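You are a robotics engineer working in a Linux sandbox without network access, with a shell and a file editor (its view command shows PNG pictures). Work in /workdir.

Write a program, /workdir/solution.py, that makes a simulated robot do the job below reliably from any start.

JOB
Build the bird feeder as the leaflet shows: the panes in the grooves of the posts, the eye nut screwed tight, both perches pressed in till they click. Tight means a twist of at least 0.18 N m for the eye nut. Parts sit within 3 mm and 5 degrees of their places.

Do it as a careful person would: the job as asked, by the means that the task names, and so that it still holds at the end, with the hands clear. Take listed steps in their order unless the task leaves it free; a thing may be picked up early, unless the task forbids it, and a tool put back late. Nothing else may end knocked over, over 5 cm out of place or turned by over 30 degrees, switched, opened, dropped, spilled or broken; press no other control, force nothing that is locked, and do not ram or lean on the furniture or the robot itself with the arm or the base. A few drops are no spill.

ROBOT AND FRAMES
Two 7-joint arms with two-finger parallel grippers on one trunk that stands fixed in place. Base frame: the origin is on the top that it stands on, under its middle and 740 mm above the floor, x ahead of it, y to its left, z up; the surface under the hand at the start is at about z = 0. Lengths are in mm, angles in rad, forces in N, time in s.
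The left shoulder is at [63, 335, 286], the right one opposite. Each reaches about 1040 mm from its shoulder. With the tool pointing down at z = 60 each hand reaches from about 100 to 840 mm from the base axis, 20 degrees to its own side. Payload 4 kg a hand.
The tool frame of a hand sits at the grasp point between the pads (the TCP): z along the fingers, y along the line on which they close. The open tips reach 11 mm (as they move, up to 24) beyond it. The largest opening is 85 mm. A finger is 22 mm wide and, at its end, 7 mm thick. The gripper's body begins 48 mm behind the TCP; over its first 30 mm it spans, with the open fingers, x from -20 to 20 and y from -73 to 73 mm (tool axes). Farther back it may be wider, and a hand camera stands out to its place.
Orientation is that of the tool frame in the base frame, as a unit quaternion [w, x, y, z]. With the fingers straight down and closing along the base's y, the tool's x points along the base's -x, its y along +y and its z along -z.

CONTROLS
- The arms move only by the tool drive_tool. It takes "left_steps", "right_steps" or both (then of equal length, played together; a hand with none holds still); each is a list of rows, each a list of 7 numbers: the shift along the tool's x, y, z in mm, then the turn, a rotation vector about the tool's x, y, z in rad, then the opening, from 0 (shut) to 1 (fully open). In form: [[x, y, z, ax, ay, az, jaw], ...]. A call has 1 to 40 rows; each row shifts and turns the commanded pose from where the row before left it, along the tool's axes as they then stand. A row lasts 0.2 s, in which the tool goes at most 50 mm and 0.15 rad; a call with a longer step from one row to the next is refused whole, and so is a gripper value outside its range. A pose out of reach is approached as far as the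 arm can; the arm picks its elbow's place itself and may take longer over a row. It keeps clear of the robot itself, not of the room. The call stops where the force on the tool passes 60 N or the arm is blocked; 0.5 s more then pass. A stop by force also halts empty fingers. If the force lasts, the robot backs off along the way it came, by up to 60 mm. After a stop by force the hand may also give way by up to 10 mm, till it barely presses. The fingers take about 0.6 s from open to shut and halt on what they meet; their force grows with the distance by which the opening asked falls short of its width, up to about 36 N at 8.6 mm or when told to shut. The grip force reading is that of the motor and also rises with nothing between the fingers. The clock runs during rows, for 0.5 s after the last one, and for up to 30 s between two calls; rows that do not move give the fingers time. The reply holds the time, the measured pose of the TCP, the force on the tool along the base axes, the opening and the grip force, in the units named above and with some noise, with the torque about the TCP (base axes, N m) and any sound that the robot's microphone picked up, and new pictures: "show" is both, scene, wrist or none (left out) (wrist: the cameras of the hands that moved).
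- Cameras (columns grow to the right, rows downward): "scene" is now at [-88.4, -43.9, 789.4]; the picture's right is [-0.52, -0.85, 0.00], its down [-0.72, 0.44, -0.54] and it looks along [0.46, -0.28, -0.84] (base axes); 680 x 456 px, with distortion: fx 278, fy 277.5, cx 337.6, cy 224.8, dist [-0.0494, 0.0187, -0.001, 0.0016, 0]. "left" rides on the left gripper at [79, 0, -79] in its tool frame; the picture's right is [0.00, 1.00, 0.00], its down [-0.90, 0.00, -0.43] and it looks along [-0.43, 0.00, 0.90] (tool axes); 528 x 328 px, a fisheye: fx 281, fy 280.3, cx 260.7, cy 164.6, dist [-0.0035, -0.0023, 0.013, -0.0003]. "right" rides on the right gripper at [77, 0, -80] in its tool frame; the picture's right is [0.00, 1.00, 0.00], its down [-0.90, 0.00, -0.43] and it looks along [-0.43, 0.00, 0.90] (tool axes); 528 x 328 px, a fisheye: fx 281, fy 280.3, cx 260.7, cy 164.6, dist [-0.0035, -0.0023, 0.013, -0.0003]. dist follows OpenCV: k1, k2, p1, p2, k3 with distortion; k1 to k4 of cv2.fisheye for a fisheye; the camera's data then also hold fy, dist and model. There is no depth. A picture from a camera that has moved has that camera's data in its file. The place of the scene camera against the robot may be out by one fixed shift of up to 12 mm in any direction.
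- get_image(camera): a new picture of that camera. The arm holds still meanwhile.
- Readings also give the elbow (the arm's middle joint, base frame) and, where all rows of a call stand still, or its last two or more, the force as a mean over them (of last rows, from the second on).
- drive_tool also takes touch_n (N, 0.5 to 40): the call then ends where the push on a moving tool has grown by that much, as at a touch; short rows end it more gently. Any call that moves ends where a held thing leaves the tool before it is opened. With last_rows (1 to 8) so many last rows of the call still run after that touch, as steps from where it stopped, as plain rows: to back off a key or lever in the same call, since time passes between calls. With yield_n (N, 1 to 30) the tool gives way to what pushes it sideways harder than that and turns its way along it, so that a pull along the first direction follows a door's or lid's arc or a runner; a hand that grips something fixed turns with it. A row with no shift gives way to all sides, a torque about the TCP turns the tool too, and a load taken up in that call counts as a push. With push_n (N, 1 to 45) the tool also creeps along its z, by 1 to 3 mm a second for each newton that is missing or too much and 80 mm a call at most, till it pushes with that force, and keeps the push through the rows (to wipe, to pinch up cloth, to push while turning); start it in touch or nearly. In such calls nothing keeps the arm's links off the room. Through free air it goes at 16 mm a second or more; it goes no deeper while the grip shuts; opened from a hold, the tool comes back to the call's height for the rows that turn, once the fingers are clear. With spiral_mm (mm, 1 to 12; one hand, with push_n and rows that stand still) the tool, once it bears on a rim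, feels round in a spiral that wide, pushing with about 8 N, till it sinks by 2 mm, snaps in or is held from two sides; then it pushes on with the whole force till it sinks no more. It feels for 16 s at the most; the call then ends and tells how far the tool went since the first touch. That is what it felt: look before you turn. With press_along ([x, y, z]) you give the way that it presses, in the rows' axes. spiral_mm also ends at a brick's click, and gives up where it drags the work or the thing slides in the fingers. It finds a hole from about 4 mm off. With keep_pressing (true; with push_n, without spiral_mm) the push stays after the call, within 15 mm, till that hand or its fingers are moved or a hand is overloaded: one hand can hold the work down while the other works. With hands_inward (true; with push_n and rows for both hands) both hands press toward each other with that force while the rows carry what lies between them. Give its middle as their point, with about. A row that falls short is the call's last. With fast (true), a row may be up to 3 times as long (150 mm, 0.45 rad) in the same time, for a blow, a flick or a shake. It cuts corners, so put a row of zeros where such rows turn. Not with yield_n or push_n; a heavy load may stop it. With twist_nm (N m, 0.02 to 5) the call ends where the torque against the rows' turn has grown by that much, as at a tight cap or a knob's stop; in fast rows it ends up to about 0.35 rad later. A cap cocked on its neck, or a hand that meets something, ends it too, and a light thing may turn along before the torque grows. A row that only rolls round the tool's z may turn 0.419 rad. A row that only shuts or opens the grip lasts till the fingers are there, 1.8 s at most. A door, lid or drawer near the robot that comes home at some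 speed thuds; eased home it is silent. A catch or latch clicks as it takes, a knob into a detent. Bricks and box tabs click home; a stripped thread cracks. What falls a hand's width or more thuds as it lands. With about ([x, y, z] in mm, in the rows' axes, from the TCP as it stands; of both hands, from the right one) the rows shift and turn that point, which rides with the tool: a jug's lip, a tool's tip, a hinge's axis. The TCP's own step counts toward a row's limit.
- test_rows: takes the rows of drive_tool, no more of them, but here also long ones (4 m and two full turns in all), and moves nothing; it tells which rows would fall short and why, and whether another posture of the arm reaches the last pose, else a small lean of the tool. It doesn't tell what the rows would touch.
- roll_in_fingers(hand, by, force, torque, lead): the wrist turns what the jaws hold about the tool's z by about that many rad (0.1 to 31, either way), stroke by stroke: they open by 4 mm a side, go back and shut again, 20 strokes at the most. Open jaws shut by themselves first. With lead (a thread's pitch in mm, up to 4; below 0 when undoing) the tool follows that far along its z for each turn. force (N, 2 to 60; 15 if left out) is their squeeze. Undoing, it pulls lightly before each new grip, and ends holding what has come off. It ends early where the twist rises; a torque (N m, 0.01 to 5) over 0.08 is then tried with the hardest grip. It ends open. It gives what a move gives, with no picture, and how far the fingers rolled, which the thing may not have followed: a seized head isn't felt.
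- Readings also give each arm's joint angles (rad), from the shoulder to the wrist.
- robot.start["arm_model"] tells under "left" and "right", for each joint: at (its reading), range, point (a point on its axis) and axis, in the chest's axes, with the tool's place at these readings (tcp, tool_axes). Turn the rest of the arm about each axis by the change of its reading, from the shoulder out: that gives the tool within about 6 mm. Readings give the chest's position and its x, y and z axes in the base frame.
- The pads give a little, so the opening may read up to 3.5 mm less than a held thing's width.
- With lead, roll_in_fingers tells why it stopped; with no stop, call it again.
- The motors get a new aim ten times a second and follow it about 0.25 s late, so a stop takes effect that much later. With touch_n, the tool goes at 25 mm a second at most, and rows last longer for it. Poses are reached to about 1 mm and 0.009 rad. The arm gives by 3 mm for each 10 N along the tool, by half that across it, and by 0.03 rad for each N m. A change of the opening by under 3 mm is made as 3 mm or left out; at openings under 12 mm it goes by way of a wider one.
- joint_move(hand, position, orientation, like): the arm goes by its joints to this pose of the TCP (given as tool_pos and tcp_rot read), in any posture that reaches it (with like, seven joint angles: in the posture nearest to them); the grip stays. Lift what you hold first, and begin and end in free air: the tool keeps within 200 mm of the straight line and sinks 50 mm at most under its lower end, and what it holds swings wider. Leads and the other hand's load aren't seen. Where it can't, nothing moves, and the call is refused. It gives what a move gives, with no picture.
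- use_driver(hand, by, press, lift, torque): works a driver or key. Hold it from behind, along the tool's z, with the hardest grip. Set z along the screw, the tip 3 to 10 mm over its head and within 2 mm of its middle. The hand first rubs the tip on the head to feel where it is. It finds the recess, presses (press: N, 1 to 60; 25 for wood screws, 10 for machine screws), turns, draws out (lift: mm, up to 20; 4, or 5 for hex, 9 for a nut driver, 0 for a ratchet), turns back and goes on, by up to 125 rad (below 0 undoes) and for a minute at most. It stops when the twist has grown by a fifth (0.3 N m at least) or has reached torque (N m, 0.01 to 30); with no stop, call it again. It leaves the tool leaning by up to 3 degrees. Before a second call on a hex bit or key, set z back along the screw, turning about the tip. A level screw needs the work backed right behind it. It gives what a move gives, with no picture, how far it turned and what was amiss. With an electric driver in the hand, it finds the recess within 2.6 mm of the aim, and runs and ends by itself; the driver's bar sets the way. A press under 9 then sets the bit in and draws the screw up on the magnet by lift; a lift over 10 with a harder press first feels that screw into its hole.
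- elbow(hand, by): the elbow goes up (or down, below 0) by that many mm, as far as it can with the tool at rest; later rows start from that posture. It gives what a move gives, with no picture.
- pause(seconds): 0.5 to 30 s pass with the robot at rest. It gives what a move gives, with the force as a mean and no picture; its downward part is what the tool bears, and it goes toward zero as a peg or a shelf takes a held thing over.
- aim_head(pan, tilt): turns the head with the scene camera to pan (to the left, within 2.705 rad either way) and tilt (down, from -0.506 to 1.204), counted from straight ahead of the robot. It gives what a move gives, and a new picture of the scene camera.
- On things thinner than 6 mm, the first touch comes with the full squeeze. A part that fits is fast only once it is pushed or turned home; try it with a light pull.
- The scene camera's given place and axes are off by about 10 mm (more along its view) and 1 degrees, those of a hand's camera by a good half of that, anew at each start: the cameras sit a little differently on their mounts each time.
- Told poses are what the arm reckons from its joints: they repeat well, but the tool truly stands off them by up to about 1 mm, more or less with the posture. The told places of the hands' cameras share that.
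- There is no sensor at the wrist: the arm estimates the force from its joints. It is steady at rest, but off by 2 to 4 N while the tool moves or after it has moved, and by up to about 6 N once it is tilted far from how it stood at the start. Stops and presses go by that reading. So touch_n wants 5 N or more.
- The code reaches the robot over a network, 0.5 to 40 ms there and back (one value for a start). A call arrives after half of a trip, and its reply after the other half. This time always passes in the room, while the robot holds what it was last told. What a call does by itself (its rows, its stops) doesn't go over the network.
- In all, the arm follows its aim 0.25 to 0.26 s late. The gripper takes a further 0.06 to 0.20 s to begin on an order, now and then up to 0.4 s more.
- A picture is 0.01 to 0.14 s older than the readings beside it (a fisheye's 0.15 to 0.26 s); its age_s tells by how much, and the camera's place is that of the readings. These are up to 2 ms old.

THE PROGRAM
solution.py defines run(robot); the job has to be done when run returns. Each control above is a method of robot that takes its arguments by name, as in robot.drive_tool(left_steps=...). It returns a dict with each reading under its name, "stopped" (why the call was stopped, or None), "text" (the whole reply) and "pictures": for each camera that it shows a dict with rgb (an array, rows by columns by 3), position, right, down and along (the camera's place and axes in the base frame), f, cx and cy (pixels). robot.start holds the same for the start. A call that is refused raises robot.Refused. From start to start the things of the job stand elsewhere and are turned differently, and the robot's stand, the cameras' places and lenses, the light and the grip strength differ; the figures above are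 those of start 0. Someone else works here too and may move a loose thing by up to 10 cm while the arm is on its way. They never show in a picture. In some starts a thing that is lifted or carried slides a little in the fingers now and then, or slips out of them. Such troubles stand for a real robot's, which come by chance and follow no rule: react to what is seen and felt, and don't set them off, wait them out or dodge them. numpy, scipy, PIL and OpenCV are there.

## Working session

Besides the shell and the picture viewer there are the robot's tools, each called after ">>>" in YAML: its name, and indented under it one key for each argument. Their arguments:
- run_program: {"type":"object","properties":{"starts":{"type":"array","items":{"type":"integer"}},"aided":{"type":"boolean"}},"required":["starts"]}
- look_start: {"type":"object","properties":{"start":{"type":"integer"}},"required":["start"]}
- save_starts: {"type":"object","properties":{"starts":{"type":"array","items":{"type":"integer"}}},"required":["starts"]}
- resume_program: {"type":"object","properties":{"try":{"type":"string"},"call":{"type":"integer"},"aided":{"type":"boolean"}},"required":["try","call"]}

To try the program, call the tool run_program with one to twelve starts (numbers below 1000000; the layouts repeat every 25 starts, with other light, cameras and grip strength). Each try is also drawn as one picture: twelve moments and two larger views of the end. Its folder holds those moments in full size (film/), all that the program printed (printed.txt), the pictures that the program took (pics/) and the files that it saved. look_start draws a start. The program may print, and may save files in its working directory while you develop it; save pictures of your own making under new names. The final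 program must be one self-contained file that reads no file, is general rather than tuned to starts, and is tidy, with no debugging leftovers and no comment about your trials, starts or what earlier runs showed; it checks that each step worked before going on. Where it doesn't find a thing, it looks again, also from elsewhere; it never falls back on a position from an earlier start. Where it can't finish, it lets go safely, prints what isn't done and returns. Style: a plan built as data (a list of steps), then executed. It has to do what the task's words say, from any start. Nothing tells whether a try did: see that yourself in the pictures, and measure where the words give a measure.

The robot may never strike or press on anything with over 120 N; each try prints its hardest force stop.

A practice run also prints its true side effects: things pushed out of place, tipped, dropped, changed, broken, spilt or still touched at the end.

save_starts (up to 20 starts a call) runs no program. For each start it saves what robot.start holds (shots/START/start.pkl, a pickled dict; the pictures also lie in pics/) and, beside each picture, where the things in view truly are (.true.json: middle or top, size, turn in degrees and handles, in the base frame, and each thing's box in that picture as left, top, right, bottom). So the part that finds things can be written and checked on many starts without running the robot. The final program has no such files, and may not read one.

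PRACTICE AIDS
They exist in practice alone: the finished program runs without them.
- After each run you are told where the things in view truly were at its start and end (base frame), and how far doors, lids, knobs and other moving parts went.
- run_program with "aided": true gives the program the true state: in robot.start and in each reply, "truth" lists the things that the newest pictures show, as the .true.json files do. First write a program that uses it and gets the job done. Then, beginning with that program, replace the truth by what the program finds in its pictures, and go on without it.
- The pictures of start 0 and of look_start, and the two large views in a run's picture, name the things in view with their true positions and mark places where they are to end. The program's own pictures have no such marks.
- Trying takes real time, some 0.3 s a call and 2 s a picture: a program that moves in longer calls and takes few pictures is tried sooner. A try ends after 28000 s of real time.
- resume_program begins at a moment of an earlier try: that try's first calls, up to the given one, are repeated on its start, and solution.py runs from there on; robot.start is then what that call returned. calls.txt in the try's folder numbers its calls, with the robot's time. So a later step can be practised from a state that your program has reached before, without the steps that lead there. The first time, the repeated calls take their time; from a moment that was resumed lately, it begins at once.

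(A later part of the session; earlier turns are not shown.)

```bash
cd /workdir; cat src/60_handling.py
```

```text
# ---------------------------------------------------------------- taking a part and setting it in

NEARLY = np.array([0.45, 0.45, 0.45, 9.0])      # by so much the axes and the place of like poses differ
SHUT = Grip(UPRIGHT, 0, 0)


def suitability(bench, tool, grip, obstacles, rise, at_least):
    """The room that a grip has at a pose and on its way there, less a toll for an awkward posture."""
    tool = backed_off(tool, 2.0 * grip.feel)
    strain = max(bench.arm.strain(pose) for pose in (tool, backed_off(tool), raised(tool, rise), raised(tool, rise + 100)))
    toll = 8 * max(strain - 0.6, 0) + 0.02 * angle_between(tool[:3, 2], -UP)
    way = [(tool, grip.opening), (tool, grip.width), (backed_off(tool, 20), grip.opening), (backed_off(tool), grip.opening)]
    room = GOOD_ROOM if strain < 0.95 else 0.0
    for pose, gap in way + [(raised(tool, share * rise), grip.width) for share in (0.3, 0.6, 1)]:
        if room > max(at_least + toll, 0.5):
            room = bench.room(pose, gap, obstacles, room)
    return room - toll if room > max(at_least + toll, 0.5) else -np.inf


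def best_turn(bench, part, pose, grip, rise, at_least, turns=()):
    """Among the turns of a part that make no difference, the one that suits a grip best: its merit and pose."""
    obstacles, best = bench.fixtures(part), (at_least, None)
    for each in sorted((pose @ spin for spin in turns or part.kind.turns), key=lambda each: (each @ grip.pose)[2, 2]):
        tool = each @ grip.pose
        toll = 2.0 * sum(np.allclose(miss, tool, atol=NEARLY) for miss in part.misses)
        if tool[2, 2] < 0.1 and toll < 4:
            merit = suitability(bench, tool, grip, obstacles, rise, best[0] + toll) - toll
            best = (merit, each) if merit > best[0] else best
    return best


def best_target(bench, part, grip, targets, at_least=-np.inf):
    """The target that suits a grip best, with its merit."""
    best = (at_least, None)
    for target in targets:
        is_seat = target.base is bench.floor
        for short in np.arange(0, part.kind.slides * is_seat + 1, 6):
            toll, rise = 0.05 * short + target.toll, target.entry + HOVER - short
            if GOOD_ROOM - toll > best[0] < 0.5 * GOOD_ROOM:
                merit, pose = best_turn(bench, part, raised(target.pose, short), grip, rise, best[0] + toll,
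                                        part.kind.seat_turns * is_seat)
                if pose is not None:
                    place = target.place @ inv(raised(target.pose, short)) @ pose
                    best = (merit - toll, replace(target, place=place, short=short))
    return best


def unblocked(bench, part, targets):
    """The targets that no other loose part is in the way of."""
    others = [other for other in bench.parts if other.kind.grips and other.seat is None and other is not part and not other.lost]
    return [target for target in targets
            if all(part.kind.shape.gap(other.kind.shape, inv(raised(target.pose, share * target.entry)) @ other.pose, 1.0) > 0.5
                   for other in others for share in (0, 0.5, 1))]


def seats(bench, part):
    return unblocked(bench, part, free_seats(bench, part.kind))


def homes(bench, part):
    """Places like the one that a part came from, where it can be stood to be taken afresh."""
    kind = part.kind
    if kind.slender:
        places = [place @ spin for place in holders(bench, kind, part) for spin in spins(4 if kind is POSTS else 1)]
        targets = [Target(bench.rack, place, RACK_TOP - place[2, 3]) for place in places]
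    else:
        place = shift(-40, 0, BOARD_TOP) if kind is NUTS else inv(bench.board.pose) @ part.home     # the nut came on a peg
        targets = [Target(bench.board, place @ spin, 0.0) for spin in spins({NUTS: 8, ROOFS: 4}.get(kind, 1))]
    return unblocked(bench, part, targets)


def laid(kind, up, spot, bearing):
    """The pose of a part on a spot, with one of its directions up and its head along a bearing."""
    pose = swing(up, UP)
    pose = turn("z", bearing - heading(pose[:3, 0 if kind is PERCHES else 2])) @ pose
    points = apply(pose, kind.shape.skin)
    return shift(*np.subtract(spot, (*points[:, :2].mean(0), points[:, 2].min()))) @ pose


def leads_on(bench, part, pose, goals):
    """Whether a hand could take a part from a pose to one of some goals."""
    trial, supposed = copy(bench), replace(part, pose=pose, misses=())
    trial.parts, trial.load = [supposed if each is part else each for each in bench.parts], None
    for targets, side in itertools.product(goals, part.kind.hands):
        trial.arm = getattr(bench, side)
        if choose_grip(trial, supposed, targets(trial, supposed), enough=0.0):
            return True
    return False


def lay_bys(bench, part, righted=True):
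    """Poses on a free end of the table from which a part can be taken on. It is righted, at least so far that it
    topples into the way in which it lies best, or it is only turned about."""
    kind, spot, up, targets = part.kind, LAY_BYS[bench.arm.side], part.pose[2, :3], []
    rest = max(((lie @ spin)[2, :3] for lie in kind.lies[:1 if righted else None] for spin in spins(24 if kind is CONES else 4)),
               key=lambda way: way @ up)
    slants = sorted({min(share * (kind.topples if righted else 50), angle_between(rest, up)) for share in (0, 0.5, 1)})
    stands = rest[2] > 0.9 and kind is not PERCHES
    for aside in (0, 40, -40, 80, -80, 130, -130, 180)[:8 if stands else 5]:
        bearing = heading(bench.arm.shoulder - spot) + aside
        pose = laid(kind, rest, spot, bearing)
        if stands or leads_on(bench, part, pose, (homes, seats) if righted else (homes, lay_bys)):
            targets += [Target(None, laid(kind, apply(swing(rest, up, slant), rest), spot, bearing), 0.0, toll=0.02 * slant)
                        for slant in slants]
    there = [target for target in targets if part is not bench.load and apart(kind, target.pose, part.pose) < 12]
    return unblocked(bench, part, sorted((target for target in targets if target not in there), key=lambda target: target.toll))


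def turnabouts(bench, part):
    return lay_bys(bench, part, righted=False)


def grips_across(nut):
    """Grips on the two outermost points of the nut as it lies, from all round, where the pads cover both."""
    rims = [circle(NUT_RADIUS, z, 32) for z in (0, NUT_BASE)] + [apply(EYE, circle(EYE_ACROSS / 2, 0, 32))]
    points, ground = apply(nut.pose, np.vstack(rims)), apply(nut.pose, NUT.skin)[:, 2].min()
    for lean, yaw in itertools.product((0, 30, -30, 45, -45, 60, -60), range(0, 360, 10)):
        way = turn("z", yaw)[:3, 1]
        low, high = sorted(points[np.argsort(points @ way)[[0, -1]]], key=lambda point: point[2])
        width = abs((high - low) @ way)
        tool = hold(low + way * ((high - low) @ way) / 2, yaw, lean) @ by_corner(width, min(low[2] - ground, 5), -lean)
        aside, _, ahead = apply(inv(tool), high)
        if abs(aside) < 10 and ahead < fingertip(width) - 1 and np.linalg.norm(high - low) < 1.08 * width:
            yield Grip(inv(nut.pose) @ tool, width, width + 9, feel=low[2] - ground < 5)


def choose_grip(bench, part, targets, enough=0.5 * GOOD_ROOM):
    """A grip that takes a part and sets it in one of the targets: the grip, the turn of the part that it is meant
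    for, and the target."""
    kind, best = part.kind, (-np.inf, None)
    to_seat = any(target.base is bench.floor for target in targets)
    grips = kind.grips if to_seat else [*kind.grips, *kind.spare_grips, *(grips_across(part) if kind is NUTS else ())]
    for grip in grips * bool(targets):
        here, pose = best_turn(bench, part, part.pose, grip, 30.0, best[0] + 0.1)
        if pose is not None:
            there, target = best_target(bench, part, grip, targets, best[0] + 0.1)
            best = (min(here, there), (grip, pose, target)) if target else best
        if best[0] > enough:
            break
    note("grip", enough, bench.arm.side, best[0], *(best[1] and (grips.index(best[1][0]), best[1][1] @ best[1][0].pose, best[1][2].pose @ best[1][0].pose, best[1][2].short) or ()))
    return best[1]


def look_closely(bench, part, above):
    """Mends the pose of a part from where the hand sets out to grip it or, if that view is flat or poor, from over it.

    A surprise is checked from all round. A pane in its slot goes by the rack.
    """
    arm, slot, planned = bench.arm, slot_of(bench, part), part.pose
    if slot is not None:
        bench.travel(above)
        sight(bench, bench.rack)
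        part.pose = nearest_turn(PANES, bench.rack.pose @ slot, planned)
        return
    tools = []
    for aside in (0, 60, -60, 120, -120):
        over = (looking(part.middle, far, arm.posture(above)[6] + aside, pitch) for pitch in (20, 35) for far in (190, 240, 290))
        tools += itertools.islice(filter(bench.fits, over), len(tools) < 2)
    steep = unit(part.middle - (above @ CAMERA)[:3, 3])[2] < -0.55
    for tool in [above] + tools if steep else tools + [above]:
        bench.travel(tool)
        views = [arm.picture()]
        if confirm(bench, part, views, ((3, 0.5, 1), [planned])):
            break
    else:
        part.lost = True
        raise Trouble(f"the {part.kind.name} is not where it was seen")
    if apart(part.kind, planned, part.pose) > 3.5:
        confirm(bench, part, views + views_round(bench, part.middle, 190), ((2, 1, 1), [planned, part.pose]))


def holds(arm, grip):
    return abs(arm.gap - grip.width) < min(2.5, grip.width / 2)


def let_go(bench):
    arm, part = bench.arm, bench.load
    bench.load, part.fast = None, part.kind is PERCHES and bench.snapped
    arm.grip(bench.grip.opening)
    arm.move(backed_off(arm.aim, 35), step=12.0)


def lift_from_feeder(bench):
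    """Lifts the load a little. If the feeder comes along, both are set down again."""
    arm, part, floor, low, seen = bench.arm, bench.load, bench.floor, bench.arm.pose, []
    for height in (0, 14):
        arm.lift(height)
        kind, others = as_built(bench, floor)
        seen.append(fit(kind.shape, levelled(floor.pose), [arm.picture()], FLAT, others))
    (before, plain), (after, still) = seen
    note("lifted", plain, still, apart(FLOORS, before, after))
    if plain > FAINT and (still < min(0.7 * plain, SURE) or apart(FLOORS, before, after) > 8):
        arm.move(low, step=2.0, touch_n=15)
        let_go(bench)
        part.lost, floor.lost, part.fast = True, True, part.kind is PERCHES
        raise Trouble("the feeder comes along with what is lifted")


def grasp(bench, part, grip, target):
    arm, tool = bench.arm, part.pose @ grip.pose
    if arm.error(backed_off(tool)) > 10:
        bench.travel(backed_off(tool))
    arm.opening = grip.opening
    bench.sounds.clear()
    stopped = arm.move(backed_off(tool, 35), backed_off(tool, 14), step=15.0)
    stopped = stopped or arm.move(backed_off(tool, -3.0 * grip.feel), step=1.5 if grip.feel else 4.0, touch_n=6)
    if stopped and grip.feel:
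        arm.move(raised(arm.aim, 1.2))
    elif not stopped and not grip.feel:
        arm.settle(tool)
    if arm.error(tool) < 6:
        arm.grip(0)
    note("gripped", arm.gap, untwist(inv(tool) @ arm.pose)[:3])
    if not holds(arm, grip):
        arm.grip(grip.opening)
        arm.move(backed_off(arm.aim), step=10.0)
        part.lost = True
        raise Trouble(f"the fingers missed the {part.kind.name}")
    between_pads = untwist(inv(arm.pose) @ tool) * (1, 0, 1, 0, 1, 0)
    bench.load, bench.grip, bench.in_hand, bench.target = part, grip, twist(between_pads) @ inv(grip.pose), target
    if part.kind is POSTS:      # it turns till a face lies on each pad
        bench.in_hand = bench.in_hand @ turn("z", wrap(heading(bench.in_hand[1]), 90))
    lifted = raised(arm.aim, 30)
    if at_feeder(bench, part):
        lift_from_feeder(bench)
    part.misses = ()
    arm.move(lifted, step=8.0)


def pick(bench, part, goals):
    """Takes a part up for one of its goals, after a close look at it; False if no grip fits."""
    arm, slot = bench.arm, slot_of(bench, part)
    if slot is not None:
        part.pose = bench.rack.pose @ slot
    for leeway in (5, 5, 8, np.inf):
        choice = choose_grip(bench, part, goals(bench, part))
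        if choice is None:
            break
        grip, planned, target = choice
        part.pose, arm.opening = planned, max(grip.opening, min(arm.opening, 40))
        try:
            look_closely(bench, part, backed_off(planned @ grip.pose))
            if apart(part.kind, planned, part.pose) < leeway:
                grasp(bench, part, grip, target)
                return True
        except Trouble:
            part.misses += (part.pose @ grip.pose,)
            raise
    return False


def sides_beside(bench, part):
    """The light things that stand close by a part, each with a frame on its side whose x points at the part.

    The leaflet only counts once, and while it stands where it stood.
    """
    floor, leaflet = bench.floor, bench.leaflet
    x, y, _ = apply(inv(floor.pose), part.middle)
    side = turn("z", 90 * np.sign(y)) @ shift(RAIL_OUT) if abs(y) > RAIL_AT else turn("z", 180 * (x < 0)) @ shift(WALL_OUT)
    movable = not leaflet.fast and apart(LEAFLETS, leaflet.pose, leaflet.home) < 12
    for thing, side in ((leaflet, shift(-14, apply(inv(leaflet.pose), part.middle)[1])), (floor, side)):
        ahead = apply(inv(thing.pose @ side) @ part.pose, part.kind.shape.skin)[:, 0]
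        if ahead.mean() > 0 and ahead.min() < 28 and (thing is floor or movable):
            yield thing, thing.pose @ side


def make_room(bench, part):
    """Eases the feeder or the leaflet away from a part, with the shut fingertips; False if there is no way."""
    arm = bench.arm
    for thing, side in sides_beside(bench, part):
        away, others = shift(*-26 * side[:3, 0]), bench.things(thing, *bench.built() * (thing is bench.floor))
        if any(thing.kind.shape.gap(shape, inv(away @ thing.pose) @ pose, 0.0) < 0 for shape, pose in others if pose is not part.pose):
            continue
        for along, lean, camera in itertools.product((0, 25, -25, 50, -50, 80, -80), (45, 60, 30, 10), SIDES):
            tool = side @ hold((3, along, 24), 90 + 90 * camera, camera * lean) @ shift(11 * camera, 0, -fingertip(0))
            if all(suitability(bench, *each, 0.0, 0.0) > 0 for each in ((tool, SHUT, bench.things()), (away @ tool, SHUT, others))):
                note("shove", away, tool)
                arm.grip(0)
                bench.travel(backed_off(tool, 25))
                bench.put(thing, away @ thing.pose)
                bench.floor.lost, part.lost, thing.fast = True, True, thing is bench.leaflet
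                arm.move(tool, away @ tool, step=3.0, touch_n=25)
                note("shoved", (arm.pose - tool)[:3, 3], arm.force)
                arm.move(backed_off(arm.aim), step=10.0)
                return True
    return False


def ways_out(bench, part):
    """Level shifts that take a part past all else: first those to where it can be gripped, then any short ones."""
    def room(way):
        back = inv(shift(*way + 2 * UP) @ part.pose)
        return min(part.kind.shape.gap(other, back @ where, 1.0) for other, where in bench.fixtures(part))

    ways, least, others = circle(1, 0, 12) @ bench.floor.pose[:3, :3].T, room(0 * UP) - 0.7, []
    ways = sorted(ways, key=lambda way: way @ (bench.floor.middle - part.middle))
    targets = [target for goals in (homes, lay_bys, turnabouts) for target in goals(bench, part)]
    for length in range(10, 151, 10):
        ways = [way for way in ways if room(length * way) > least and part.middle[0] + (length + 70) * way[0] < TABLE_EDGE]
        for way in ways * (length == 20 or length % 30 == 0):
            if leads_on(bench, part, shift(*length * way) @ part.pose, [lambda *_: targets]):
                yield length * way
            elif length <= 30:
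                others.append(length * way)
    yield from others


def bearings_on(part):
    """Poses in which the lowest edge of the shut fingertips bears on a part, the best first."""
    points = apply(part.pose, part.kind.shape.skin)
    for spot, tilt in itertools.product(apply(part.pose, part.kind.handles), (25, 0, 45, 60)):
        top = points[np.linalg.norm((points - spot)[:, :2], axis=1) < 6, 2].max(initial=spot[2])
        for towards, yaw in itertools.product(range(0, 360 if tilt else 1, 30), range(0, 360, 90 if tilt else 30)):
            tool = turn("z", towards) @ turn("y", tilt) @ turn("z", yaw) @ DOWN
            yield shift(*spot[:2], top) @ tool @ shift(*np.sign(tool[2, :2].round(1)) * (11, 7), -fingertip(0))


def drag(bench, part):
    """Drags a part into the open, with the shut fingertips bearing on it; False if there is no way."""
    arm, obstacles = bench.arm, bench.fixtures(part)
    tools = [tool for tool in bearings_on(part) if suitability(bench, tool, SHUT, obstacles, 18.0, 0.0) > 0]
    for way in ways_out(bench, part) if tools else ():
        for tool in tools:
            if all(suitability(bench, shift(*share * way) @ tool, SHUT, obstacles, 18.0, 0.0) > 0 for share in (1, 0.6, 0.3)):
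                note("drag", way, tool)
                arm.grip(0)
                bench.travel(raised(tool, 18))
                part.lost, force = True, float(np.clip(8 + arm.force[2], 4, 14))
                arm.move(raised(tool, -4), step=1.5, touch_n=6)
                arm.press(force)
                note("bears", force, (arm.pose - tool)[:3, 3], arm.force)
                arm.press(force, way)
                note("dragged", (arm.pose - tool)[:3, 3], arm.force)
                arm.lift(20)
                return True
    return False


def take(bench, kind):
    """Takes up a loose part for its seat or, if no grip allows that, for a place from which it can be taken afresh.

    A stray part comes first if it lies at the feeder, and last if it lies among the others. If no grip gets at it,
    it is dragged out for the next try.
    """
    parts = [part for part in bench.loose(kind) if not (part.fast or part.lost)]
    parts.sort(key=lambda part: np.linalg.norm(part.middle - bench.floor.middle))
    strays = [part for part in parts if all(apart(kind, home.pose, part.pose) > 8 for home in homes(bench, part))]
    for part in sorted(parts, key=lambda part: part in strays and not at_feeder(bench, part)):
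        for goals, side in itertools.product([seats] + [homes, lay_bys, turnabouts] * (part in strays), kind.hands):
            bench.use(getattr(bench, side))
            if pick(bench, part, goals):
                return
    for part, free, arm in itertools.product(strays, (make_room, drag), (bench.right, bench.left)):
        bench.use(arm)
        if free(bench, part):
            break
    for part in parts:
        part.lost, part.misses = True, ()
    raise Trouble(f"no grip fits the {kind.name}")


def retarget(bench, *goals):
    """Gives the load the first of some goals that suits the way in which it is held now."""
    grip = replace(bench.grip, pose=inv(bench.in_hand), feel=False)
    targets = (best_target(bench, bench.load, grip, each(bench, bench.load))[1] for each in goals)
    bench.target = next(filter(None, targets), bench.target)


def gauge_load(bench, views):
    """Finds how the load sits in the fingers: nearly as it did, or slid and swung between the pads."""
    arm, part, shape = bench.arm, bench.load, bench.load.kind.shape
    others, pads = bench.things(part) + [(hand(arm.gap), arm.pose)], arm.pose @ shift(z=15)
    found = [fit(shape, part.pose, views, (0.8, 0.6, 0.8, 0.4, 0.7, 0.4), others, pads)]
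    for sunk, swung in itertools.product((0, 9, 18), (0, 11, -11, 22, -22)):
        start = raised(pads, -sunk) @ turn("y", swung) @ inv(pads) @ part.pose
        found.append(fit(shape, start, views, (6, 0.6, 6, 0.4, 6, 0.4), others, pads))
    merits = [support(shape, pose, views, others) - 0.2 * apart(part.kind, pose, part.pose) - (number > 0)
              for number, (pose, _) in enumerate(found)]
    pose, share = found[np.argmax(merits)]
    note("held", part, pose, share, views, merits[0], max(merits[1:]), np.argmax(merits))
    if share >= FAINT:
        slid, bench.in_hand = apart(part.kind, pose, part.pose) > 4, inv(arm.pose) @ pose
        if slid:
            retarget(bench, lambda *_: [bench.target], seats, homes, lay_bys, turnabouts)
    return share >= FAINT


def mouth_of(bench):
    """Where the load should be as it begins to engage: a pane goes by the tops of its two posts."""
    target = bench.target
    pose = raised(target.pose, target.entry)
    if bench.load.kind is PANES and target.base is bench.floor:
        posts = sorted(bench.built(POSTS), key=lambda post: np.linalg.norm((post.seat - target.place)[:2, 3]))[:2]
        tops = sorted(apply(inv(target.place) @ post.seat, (0, 0, POST_LENGTH)).tolist() for post in posts)
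        pose = pose @ shift(*np.mean(tops, axis=0)[:2]) @ turn("z", heading(np.subtract(tops[1], tops[0])))
    return pose


def sight_in(bench):
    """Brings the load just above its target, going by pictures of both. A slender one comes in higher, as it may hang low."""
    arm, part = bench.arm, bench.load
    skin, height = part.kind.shape.skin, HOVER + 10 * part.kind.slender
    for _ in range(5):
        if not holds(arm, bench.grip):
            raise Dropped(f"the {part.kind.name} is no longer between the pads")
        base = bench.target.base
        bench.travel(raised(mouth_of(bench), height) @ inv(bench.in_hand))
        if part.kind.slender and base is bench.floor:
            bench.watch()
        views = sight(bench, base) if base else [arm.picture()]
        if part.kind is PANES and base is bench.floor:
            gauge_posts(bench, views)
        if gauge_load(bench, views):
            if np.abs(apply(raised(mouth_of(bench), height), skin) - apply(arm.pose @ bench.in_hand, skin)).max() < 3:
                return True
        elif not bench.target.entry:
            return True
    return False


def screw(arm, degrees, force, **options):
    """Turns the hand clockwise, bearing down so that the floor does not turn along."""
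    rows, rest = int(degrees / 11.5) + 1, [np.zeros(6)] * 2
    return arm.play(rest + [(0, 0, 0, 0, 0, np.radians(degrees) / rows)] * rows + rest, push_n=force, **options)


def lower(bench, aside):
    """Lowers the load into its target by touch; if it does not get there, lifts it out again and says so."""
    arm, kind, target = bench.arm, bench.load.kind, bench.target
    goal, mouth = (pose @ inv(bench.in_hand) for pose in (target.pose, mouth_of(bench) @ shift(*aside)))

    def height():
        return arm.pose[2, 3] - goal[2, 3]

    arm.move(raised(mouth, 4), step=10.0)
    stopped = arm.move(raised(mouth, -min(7, target.entry - target.short) if target.short else -7), step=1.5, touch_n=6)
    note("entered", bool(stopped), height(), arm.force, aside, untwist(inv(mouth_of(bench)) @ arm.pose @ bench.in_hand)[:3])
    if not target.entry:
        return True
    if kind is NUTS:
        if stopped and abs(height() - target.entry + 1) < 2.5:
            screw(arm, max(arm.posture(arm.pose)[6] - STROKE_END, 30), 8, twist_nm=0.4)
            target.place = inv(bench.floor.pose) @ arm.pose @ bench.in_hand
            return True
    elif stopped and height() > target.entry - 5 and not any(kind.gropes):
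        arm.press(8, spiral_mm=3)
        note("spiral", height(), arm.pose[:3, 3] - goal[:3, 3])
        goal = shift(*(arm.pose - goal)[:2, 3]) @ goal
    if height() < target.entry - 3 and kind is not NUTS:
        if height() > target.short + 12:
            arm.move(raised(goal, target.short + 8 * (not target.short)), step=5.0, touch_n=8)
        if not target.short:
            arm.move(raised(goal, -8), step=1.5, touch_n=6)
        if not target.short and height() > 1.2:
            arm.press(14)
        note("lowered", height(), arm.force)
        if -6 < height() < target.short + {ROOFS: 3, CONES: 120}.get(kind, 8) or kind is PERCHES and bench.snapped:
            return True
        if target.base is bench.floor:
            lift_from_feeder(bench)
    arm.move(shift(*(arm.aim - mouth)[:2, 3]) @ raised(mouth, HOVER), step=12.0)
    return False


def place(bench):
    """Sets the load in its target. If that fails again and again, it is to be set down and taken afresh."""
    part = bench.load
    for way in ((0, 0), (1, 1), (-1, -1), (-1, 1), (1, -1))[:5 if any(part.kind.gropes) else 3]:
        if sight_in(bench) and lower(bench, np.multiply(way, part.kind.gropes)):
            part.pose, part.lost = bench.target.pose, bench.target.base is None
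            if bench.target.base is bench.floor:
                part.seat, bench.unchecked = bench.target.place, part
            return let_go(bench)
    retarget(bench, *[homes] * (bench.target.base is bench.floor), lay_bys, turnabouts)
    raise Trouble(f"the {part.kind.name} does not go in")


def put_back(bench):
    retarget(bench, homes, lay_bys, turnabouts)
    place(bench)


def is_seated(bench, part):
    """Whether a part is as near to a seat as it has to be, with some to spare while it can still be mended."""
    offs = [untwist(inv(nearest_turn(part.kind, bench.floor.pose @ seat, part.pose)) @ part.pose) for seat in part.kind.seats]
    return any(np.all(np.abs(off) < spread(part.kind.play) * (1.7 if part.fast else 1)) for off in offs)


def inspect(bench):
    """Checks that the part set in last is in its seat; if not, it counts as lost."""
    part = bench.unchecked
    bench.use(bench.right)
    views = sight_from_above(bench, part.middle if part.kind is PERCHES else bench.floor.middle)
    slacks = (0.7, 1.5) if part.kind.slender else (0.4, 2.0) if part.kind is NUTS else (2.0,)
    trials = [((across, 1.5, 0.5), [part.pose]) for across in slacks]
    seen = confirm(bench, part, views, *trials, enough=FAINT)
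    note("inspected", seen, untwist(inv(nearest_turn(part.kind, nearest_seat(part), part.seat)) @ part.seat) * (1, 1, 1, 57, 57, 57))
    bench.unchecked = None
    if not seen or not is_seated(bench, part):
        part.seat, part.lost = None, True
        raise Trouble(f"the {part.kind.name} does not seem to sit as it should")
    if part.kind is PANES:
        bench.put(part, bench.floor.pose @ nearest_seat(part))
    if part.kind.slender:
        gauge_posts(bench, views)
```

```bash
cd /workdir; cat src/40_arm.py src/50_bench.py
```

```text
# ---------------------------------------------------------------- the arms

class Trouble(Exception):
    """A step did not go as planned."""
    weight = 1


class Blocked(Trouble):
    """A hand met something on its way."""
    weight = 4


class Dropped(Trouble):
    """What the hand held has left it."""


FULL_GAP, UPPER_ARM, FOREARM, WRIST_TO_TCP = 85.0, 421.0, 314.0, 309.5
USUAL_POSTURE = [0.0, 0.6, 0.0, 1.2, 0.0, 1.4, 0.0]
GIVE = np.array([0.15, 0.15, 0.3])      # mm for each N along the tool's axes
CAMERA = shift(78, 0, -80) @ turn("y", -25.5) @ turn("z", 90)


def upright(place, yaw):
    """The tool pointing down; at yaw 0 its camera is on the robot's side."""
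    return shift(*place) @ turn("z", yaw) @ DOWN


def looking(target, distance, yaw, pitch):
    """The tool's pose for a view of a point, along a heading and so far off the plumb line."""
    camera = turn("z", yaw) @ turn("y", 25.5 - pitch) @ DOWN @ CAMERA
    camera[:3, 3] = target - distance * camera[:3, 2]
    return camera @ inv(CAMERA)


class Arm:
    """Rows count from the pose last asked for, which the arm only comes near: the aim keeps track of it."""

    def __init__(self, robot, side, sounds):
        self.robot, self.side, self.sounds = robot, side, sounds
        self.shoulder = np.array([60.0, 330.0 if side == "left" else -330.0, 286.0])
        self.parked = upright((440, 480, 330) if side == "left" else (400, -600, 330), 180)
        self.mount, self.first_pictures, self.cast = np.zeros(6), [], None
        self.read(robot.start)
        self.aim, self.landings = self.pose, 1
        self.opening = min(self.gap, FULL_GAP)

    def read(self, reply):
        w, x, y, z = reply[f"{self.side}_tcp_rot"]
        self.pose = shift(*reply[f"{self.side}_tool_pos"])
        self.pose[:3, :3] = Rotation.from_quat([x, y, z, w]).as_matrix()
        self.gap = reply[f"{self.side}_finger_gap"]
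        self.force = np.array(reply[f"{self.side}_wrist_force"])
        self.moment = np.array(reply[f"{self.side}_moment"])
        self.sounds += [line for line in reply["text"].splitlines() if line.startswith("heard")]
        self.reply = reply
        return reply

    def links(self, tool):
        """The upper arm and the forearm for a pose, with the elbow as high as it goes."""
        span = tool[:3, 3] - WRIST_TO_TCP * tool[:3, 2] - self.shoulder
        length, way = np.linalg.norm(span), unit(span)
        ahead = (length ** 2 + UPPER_ARM ** 2 - FOREARM ** 2) / (2 * length)
        upper = way * ahead + unit(UP - way * way[2]) * np.sqrt(max(UPPER_ARM ** 2 - ahead ** 2, 0))
        return upper, span - upper

    def strain(self, tool):
        """How near a pose is to the limits of the arm: 1 is at a limit. The right upper arm has to clear the leaflet."""
        along, (upper, forearm) = tool[:3, 2], self.links(tool)
        length, slope = np.linalg.norm(upper + forearm), heading(upper[::2])
        bend, roll = angle_between(forearm, along), angle_between(np.cross(along, forearm), tool[:3, 1])
        return max((length - 500) / 228, (450 - length) / 170, (bend - 75) / 38, (45 - bend) / 33, roll / 168,
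                   (48 - slope) / 25 * (self.side == "right"))

    def posture(self, tool):
        """Place, lean and yaw, with the yaw counted so that the wrist never turns through its stop."""
        along = tool[:3, 2]
        lean = unit(np.cross(along, UP)) * np.radians(angle_between(-UP, along))
        bearing = heading(tool[:3, 3] - WRIST_TO_TCP * along - self.shoulder)
        yaw = heading(-(twist(np.r_[0, 0, 0, -lean]) @ tool)[:3, 0])
        return np.r_[tool[:3, 3], lean, bearing + (yaw - bearing) % 360]

    def between(self, a, b, step=40.0, swing=8.0):
        """The poses from a to b, in steps of so many mm and degrees at the most."""
        a, b = self.posture(a), self.posture(b)
        change = b - a
        turned = np.degrees(np.linalg.norm(change[3:6])) + abs(change[6])
        count = int(max(np.linalg.norm(change[:3]) / step, turned / swing)) + 1
        return [twist(p[:6]) @ turn("z", p[6]) @ DOWN for p in a + np.outer(np.arange(1, count + 1) / count, change)]

    def play(self, rows, **options):
        """Plays rows of steps with the present opening; returns why they stopped, if they did."""
        for first in range(0, len(rows), 40):
            batch = [[*map(float, row), float(self.opening / FULL_GAP)] for row in rows[first:first + 40]]
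            try:
                stopped = self.read(self.robot.drive_tool(**{f"{self.side}_steps": batch}, **options))["stopped"]
            except self.robot.Refused as refusal:
                raise Trouble(f"a move was refused ({refusal})") from refusal
            for row in batch:
                self.aim = self.aim @ twist(row)
            if stopped or "push_n" in options or self.error(self.aim) > 4:
                push = options.get("push_n", 0) * (not stopped) * np.array(options.get("press_along", UP))
                self.aim, self.landings = self.pose @ shift(*push * GIVE), int(not push.any())
            elif np.any(rows):
                self.landings += 1
                self.aim = blend(self.aim, self.pose, max(1 / self.landings, 0.2))
            if stopped and "left the tool" in stopped:
                raise Dropped("the part slipped out of the fingers")
            if stopped:
                return stopped
        return None

    def follow(self, poses, **options):
        return self.play([untwist(inv(a) @ b) for a, b in zip([self.aim] + poses, poses)], **options)

    def path(self, goals, step):
        """Poses that go through the goals in straight lines, coming to rest at each."""
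        poses = [self.aim]
        for goal in goals:
            poses += self.between(poses[-1], goal, step) + [goal]
        return poses[1:]

    def move(self, *goals, step=45.0, **options):
        return self.follow(self.path(goals, step), **options)

    def settle(self, goal):
        """If the hand is a little off the goal of its last move, it is given time, and then sent on by what is missing."""
        for waited in (False, True):
            if 1.5 < self.error(goal) < 15:
                self.aim, self.landings = (self.pose, 1) if waited else (self.aim, self.landings)
                note("settle", waited, (self.pose - goal)[:3, 3])
                if stopped := self.move(goal, touch_n=6):
                    return stopped
        return None

    def press(self, force, way=0 * UP, **options):
        """Creeps down till the hand pushes with this force, and keeps that up on a way across."""
        rows, axes = int(np.linalg.norm(way) / 3) + 3, self.pose[:3, :3]
        return self.play([np.r_[way @ axes / rows, 0, 0, 0]] * rows, push_n=force, press_along=(-UP @ axes).tolist(), **options)

    def lift(self, height):
        """Goes straight up. After a press, the first part of the way only takes the load off the arm."""
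        goal = self.pose[2, 3] + height
        for _ in range(8):
            if goal - self.pose[2, 3] > 2.5:
                self.move(raised(self.aim, goal - self.pose[2, 3]), step=4.0)
                self.aim, self.landings = self.pose, 1

    def lift_elbow(self):
        sag = self.shoulder[2] + self.links(self.pose)[0][2] - self.reply[f"{self.side}_elbow"][2]
        if sag > 8:
            self.read(self.robot.elbow(hand=self.side, by=float(sag)))
            note("elbow", sag, self.shoulder[2] + self.links(self.pose)[0][2] - self.reply[f"{self.side}_elbow"][2], self.pose, self.aim)
            self.aim, self.landings = self.pose, 0

    def unwind(self):
        """In free air, takes the arm by its joints to its usual posture: where it is or, failing that, where it parks."""
        for goal in (self.pose, raised(self.parked, 40)):
            x, y, z, w = Rotation.from_matrix(goal[:3, :3]).as_quat().tolist()
            try:
                self.read(self.robot.joint_move(hand=self.side, position=goal[:3, 3].tolist(), orientation=[w, x, y, z], like=USUAL_POSTURE))
            except self.robot.Refused as refusal:
                note("refused", str(refusal))
                continue
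            note("unwound", self.pose, self.reply[f"{self.side}_joint angles"])
            self.aim, self.landings = self.pose, 0
            return

    def error(self, goal):
        return np.linalg.norm(goal[:3, 3] - self.pose[:3, 3])

    def grip(self, opening):
        self.opening = opening
        self.play(np.zeros((1, 6)))

    def picture(self):
        self.play(np.zeros((1, 6)), show="wrist")
        picture = self.reply["pictures"][self.side]
        if len(self.first_pictures) < 3:
            self.first_pictures.append(picture)
            self.cast = table_tone(self.first_pictures)
        return View(picture, self.pose, self.gap, self.mount, self.cast)


# ---------------------------------------------------------------- what stands where, and ways between it

LEFT, MIDDLE, RIGHT, BEHIND = (535.0, 60.0, 0.0), (525.0, -220.0, 0.0), (525.0, -500.0, 0.0), (350.0, -260.0, 0.0)
LAY_BYS = {"left": (550.0, 315.0, 0.0), "right": (570.0, -738.0, 0.0)}
HUBS = [upright((500, y, z), yaw) for z in (300, 380) for y in (-220, -450, 0) for yaw in (180, 90, 270)]
CLEAR_HEIGHT, SWING_HEIGHT, GOOD_ROOM, HOVER = 240.0, 310.0, 6.0, 15.0
STROKE_END = 90.0               # the hand's yaw after each half turn of the nut
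EYE_LEVEL = 239.5               # the hand's height for turning it
TIGHT = 0.18


@dataclass(eq=False)
class Part:
    kind: Kind
    pose: np.ndarray
    lost: bool = True           # then its pose only tells where to look first
    seat: np.ndarray = None     # its pose in the floor's frame, once it is built in
    home: np.ndarray = None     # where it was found first
    fast: bool = False          # clicked in, or not to be moved again
    misses: tuple = ()          # poses in which the fingers did not get hold of it

    @property
    def middle(self):
        return apply(self.pose, (self.kind.shape.low + self.kind.shape.high) / 2)


@dataclass(eq=False)
class Target:
    """Where a part is to go: a pose in the frame of the floor or of a board or, with no base, on the table."""
    base: Part
    place: np.ndarray
    entry: float                # how far above that the part begins to engage
    short: float = 0.0          # how far above it the fingers have to let go
    toll: float = 0.0           # how much less it is liked than others

    @property
    def pose(self):
        return self.base.pose @ self.place if self.base else self.place


def backed_off(tool, by=45.0):
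    return tool @ shift(z=-by)


class Bench:
    def __init__(self, robot):
        self.sounds = []                # since a part was last taken up
        self.left, self.right = Arm(robot, "left", self.sounds), Arm(robot, "right", self.sounds)
        self.arm = self.right           # the one that works
        self.vain = 0                   # searches that found nothing, in a row
        kit = [(FLOORS, 1, MIDDLE), (RACKS, 1, RIGHT), (POSTS, 4, RIGHT), (PANES, 4, RIGHT), (ROOFS, 1, LEFT),
               (CONES, 1, LEFT), (NUTS, 1, LEFT), (BOARDS, 1, LEFT), (PERCHES, 2, LEFT)]
        self.parts = [Part(kind, shift(*spot)) for kind, count, spot in kit for _ in range(count)]
        self.floor, self.rack, self.board = (self.loose(kind)[0] for kind in (FLOORS, RACKS, BOARDS))
        self.leaflet = Part(LEAFLETS, shift(*BEHIND), lost=False)
        self.load = self.grip = self.in_hand = self.target = self.unchecked = None

    def loose(self, kind):
        return [part for part in self.parts if part.kind is kind and part.seat is None]

    def built(self, kind=None):
        return [part for part in self.parts if kind in (None, part.kind) and part.seat is not None]

    def put(self, part, pose):
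        """Notes where a part is; what is built in goes with the floor."""
        part.pose, part.lost = pose, False
        if part.seat is not None:
            part.seat = inv(self.floor.pose) @ pose
        for each in self.built():
            each.pose = self.floor.pose @ each.seat

    def things(self, *without):
        """The shapes and poses of all that is known, but for some parts."""
        if self.load is not None:
            self.load.pose = self.arm.pose @ self.in_hand
        return [(part.kind.shape, part.pose) for part in [*self.parts, self.leaflet]
                if not part.lost and part not in without] + [(FURNITURE, np.eye(4))]

    @property
    def snapped(self):
        return any("snap" in sound for sound in self.sounds)

    def other(self, arm):
        return self.left if arm is self.right else self.right

    def laden(self, arm):
        return arm is self.arm and self.load is not None

    def fixtures(self, *without):
        """As things, with the floor where it was last while it is lost."""
        return self.things(*without) + [(FLOOR, self.floor.pose)] * self.floor.lost

    def obstacles(self, arm):
        other = self.other(arm)
        return self.fixtures(self.load if arm is self.arm else None) + [(hand(other.gap), other.pose)]

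    def room(self, tool, gap, obstacles, within, laden=False):
        """The least distance from the hand, and from its load if asked, to the table and the obstacles."""
        for shape, pose in [(hand(gap), tool)] + ([(self.load.kind.shape, tool @ self.in_hand)] if laden else []):
            within = min(within, (shape.skin @ pose[2, :3]).min() + pose[2, 3])
            back = inv(pose)
            for other, where in obstacles:
                if within > -1:
                    within = shape.gap(other, back @ where, within)
        return within

    def passage(self, arm, tool, obstacles, within):
        """The room that a hand has on its way: with its load, or with its fingers both as they are and as they will be."""
        if not self.laden(arm) and abs(arm.opening - arm.gap) > 2:
            within = self.room(tool, arm.opening, obstacles, within)
        return self.room(tool, arm.gap, obstacles, within, self.laden(arm))

    def fits(self, tool):
        """Whether the working hand has ample room at a pose, within the reach of its arm."""
        return self.arm.strain(tool) < 0.94 and self.passage(self.arm, tool, self.fixtures(self.load), 13.0) > 12

    def route(self, arm, goal, margin):
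        """A clear way to a pose: up, across and down; if need be with a step aside at its ends, or through a hub."""
        obstacles = self.obstacles(arm)
        limit = max(1.0, arm.strain(arm.aim)) if arm is self.arm else 1.4      # the way to the lookout needs a straight wrist
        lowest = (CLEAR_HEIGHT + self.hang() * self.laden(arm)) * self.floor.lost

        def room(pose):
            return self.passage(arm, pose, obstacles, margin)

        def clear(a, b, least):
            poses = arm.between(a, b, 15.0, 6.0)
            poses = poses[2::4] + poses[::4] + poses[1::2]
            return all(arm.strain(pose) <= limit for pose in poses) and all(room(pose) >= least for pose in poses)

        def exits(end, asides):
            """Ways from a pose to the open air: the length of each, and its corners."""
            least = min(room(end) - 2, margin / 2)
            outward = turn("z", heading((end - self.floor.pose)[:3, 3]))
            for aside in [0 * UP] + [-45 * end[:3, 2], -90 * end[:3, 2], *apply(outward, circle(70, 0, 10))] * asides:
                corners = [end] + [shift(*aside) @ end] * bool(aside.any())
                for by in range(0, 330, 30):
                    pose = raised(corners[-1], by)
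                    if not clear(raised(pose, -30) if by else end, pose, least):
                        break
                    if pose[2, 3] >= lowest and room(pose) >= 0.8 * margin:
                        yield by + 2 * np.linalg.norm(aside), corners + [pose] * (by > 0)

        for asides in (False, True):
            ends = list(exits(arm.aim, asides)), list(exits(goal, asides))
            for (_, out), (_, back) in sorted(itertools.product(*ends), key=lambda pair: pair[0][0] + pair[1][0])[:300]:
                if clear(out[-1], back[-1], 0.75 * margin):
                    return out[1:] + back[::-1]
        for hub in HUBS:
            out, back = (next((way for _, way in ways if clear(way[-1], hub, 0.75 * margin)), None) for ways in ends)
            if out and back:
                return out[1:] + [hub] + back[::-1]
        return None

    def drive(self, arm, route):
        """Follows a route. Where that brings the upper arm low, the elbow is lifted again and again, as it sags."""
        if route is None:
            raise Trouble(f"no clear way for the {arm.side} hand")
        poses = arm.path(route, 30.0 if self.laden(arm) else 45.0)
        low = min(heading(arm.links(pose)[0][::2]) for pose in route) < 36
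        for stretch in np.array_split(poses, 1 + low * len(poses) // 14):
            if low:
                arm.lift_elbow()
            if arm.follow(list(stretch)):
                self.floor.lost = True
                arm.lift_elbow()
                raise Blocked(f"the {arm.side} hand met something on its way")
        arm.settle(route[-1])
        if arm.error(route[-1]) > 5:
            if arm is self.arm:
                self.rise(SWING_HEIGHT)
            if arm.pose[2, 3] > SWING_HEIGHT - 10 + self.hang() * self.laden(arm):
                arm.unwind()
            raise Trouble(f"the {arm.side} hand did not get where it was sent")

    def travel(self, goal):
        """Takes the working hand to a pose. The other one gets out of the way, unless it watches and is not in it."""
        route = self.watching and goal[1, 3] < self.floor.pose[1, 3] + 120 and self.route(self.arm, goal, 14.0)
        if not route:
            self.park()
        self.drive(self.arm, route or self.route(self.arm, goal, 14.0) or self.route(self.arm, goal, 6.0))

    def hang(self):
        """How far the load hangs under the fingertips."""
        if self.load is None:
            return 0.0
        return max(self.arm.pose[2, 3] - 24 - apply(self.arm.pose @ self.in_hand, self.load.kind.shape.skin)[:, 2].min(), 0)

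    def rise(self, height=CLEAR_HEIGHT):
        """Goes straight up till the hand and its load clear the top of the rod, as far as that is free."""
        arm, obstacles = self.arm, self.obstacles(self.arm)
        if arm.gap < arm.opening - 3:
            arm.grip(arm.opening)
        least = min(self.room(arm.aim, arm.gap, obstacles, 8.0) - 2, 3.0)
        goal = arm.aim
        while goal[2, 3] < height + self.hang() and arm.strain(raised(goal, 10)) < 0.98 \
                and self.room(raised(goal, 10), arm.gap, obstacles, 8.0) >= least:
            goal = raised(goal, 10)
        if goal is not arm.aim:
            arm.move(goal, step=25.0)

    def park(self):
        idle = self.other(self.arm)
        if idle.error(idle.parked) > 20:
            self.drive(idle, self.route(idle, idle.parked, 14.0) or self.route(idle, idle.parked, 6.0))

    def use(self, arm):
        """Makes an arm the working one. The left one leaves its lookout first."""
        if arm is self.left and arm is not self.arm:
            self.park()
        self.arm = arm
        return arm

    @property
    def lookout(self):
        """Where the left hand's camera sees the feeder from the side."""
        return looking(self.floor.pose[:3, 3] + (0, 0, 120), 330, -52, 74)

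    @property
    def watching(self):
        return self.arm is self.right and self.left.error(self.lookout) < 25

    def watch(self):
        """Sends the left hand to its lookout, if there is room for it."""
        if self.arm is self.right and not self.watching:
            if self.room(self.lookout, self.left.gap, self.obstacles(self.left), 25.0) == 25:
                route = self.route(self.left, self.lookout, 20.0)
                if route:
                    self.drive(self.left, route)
```

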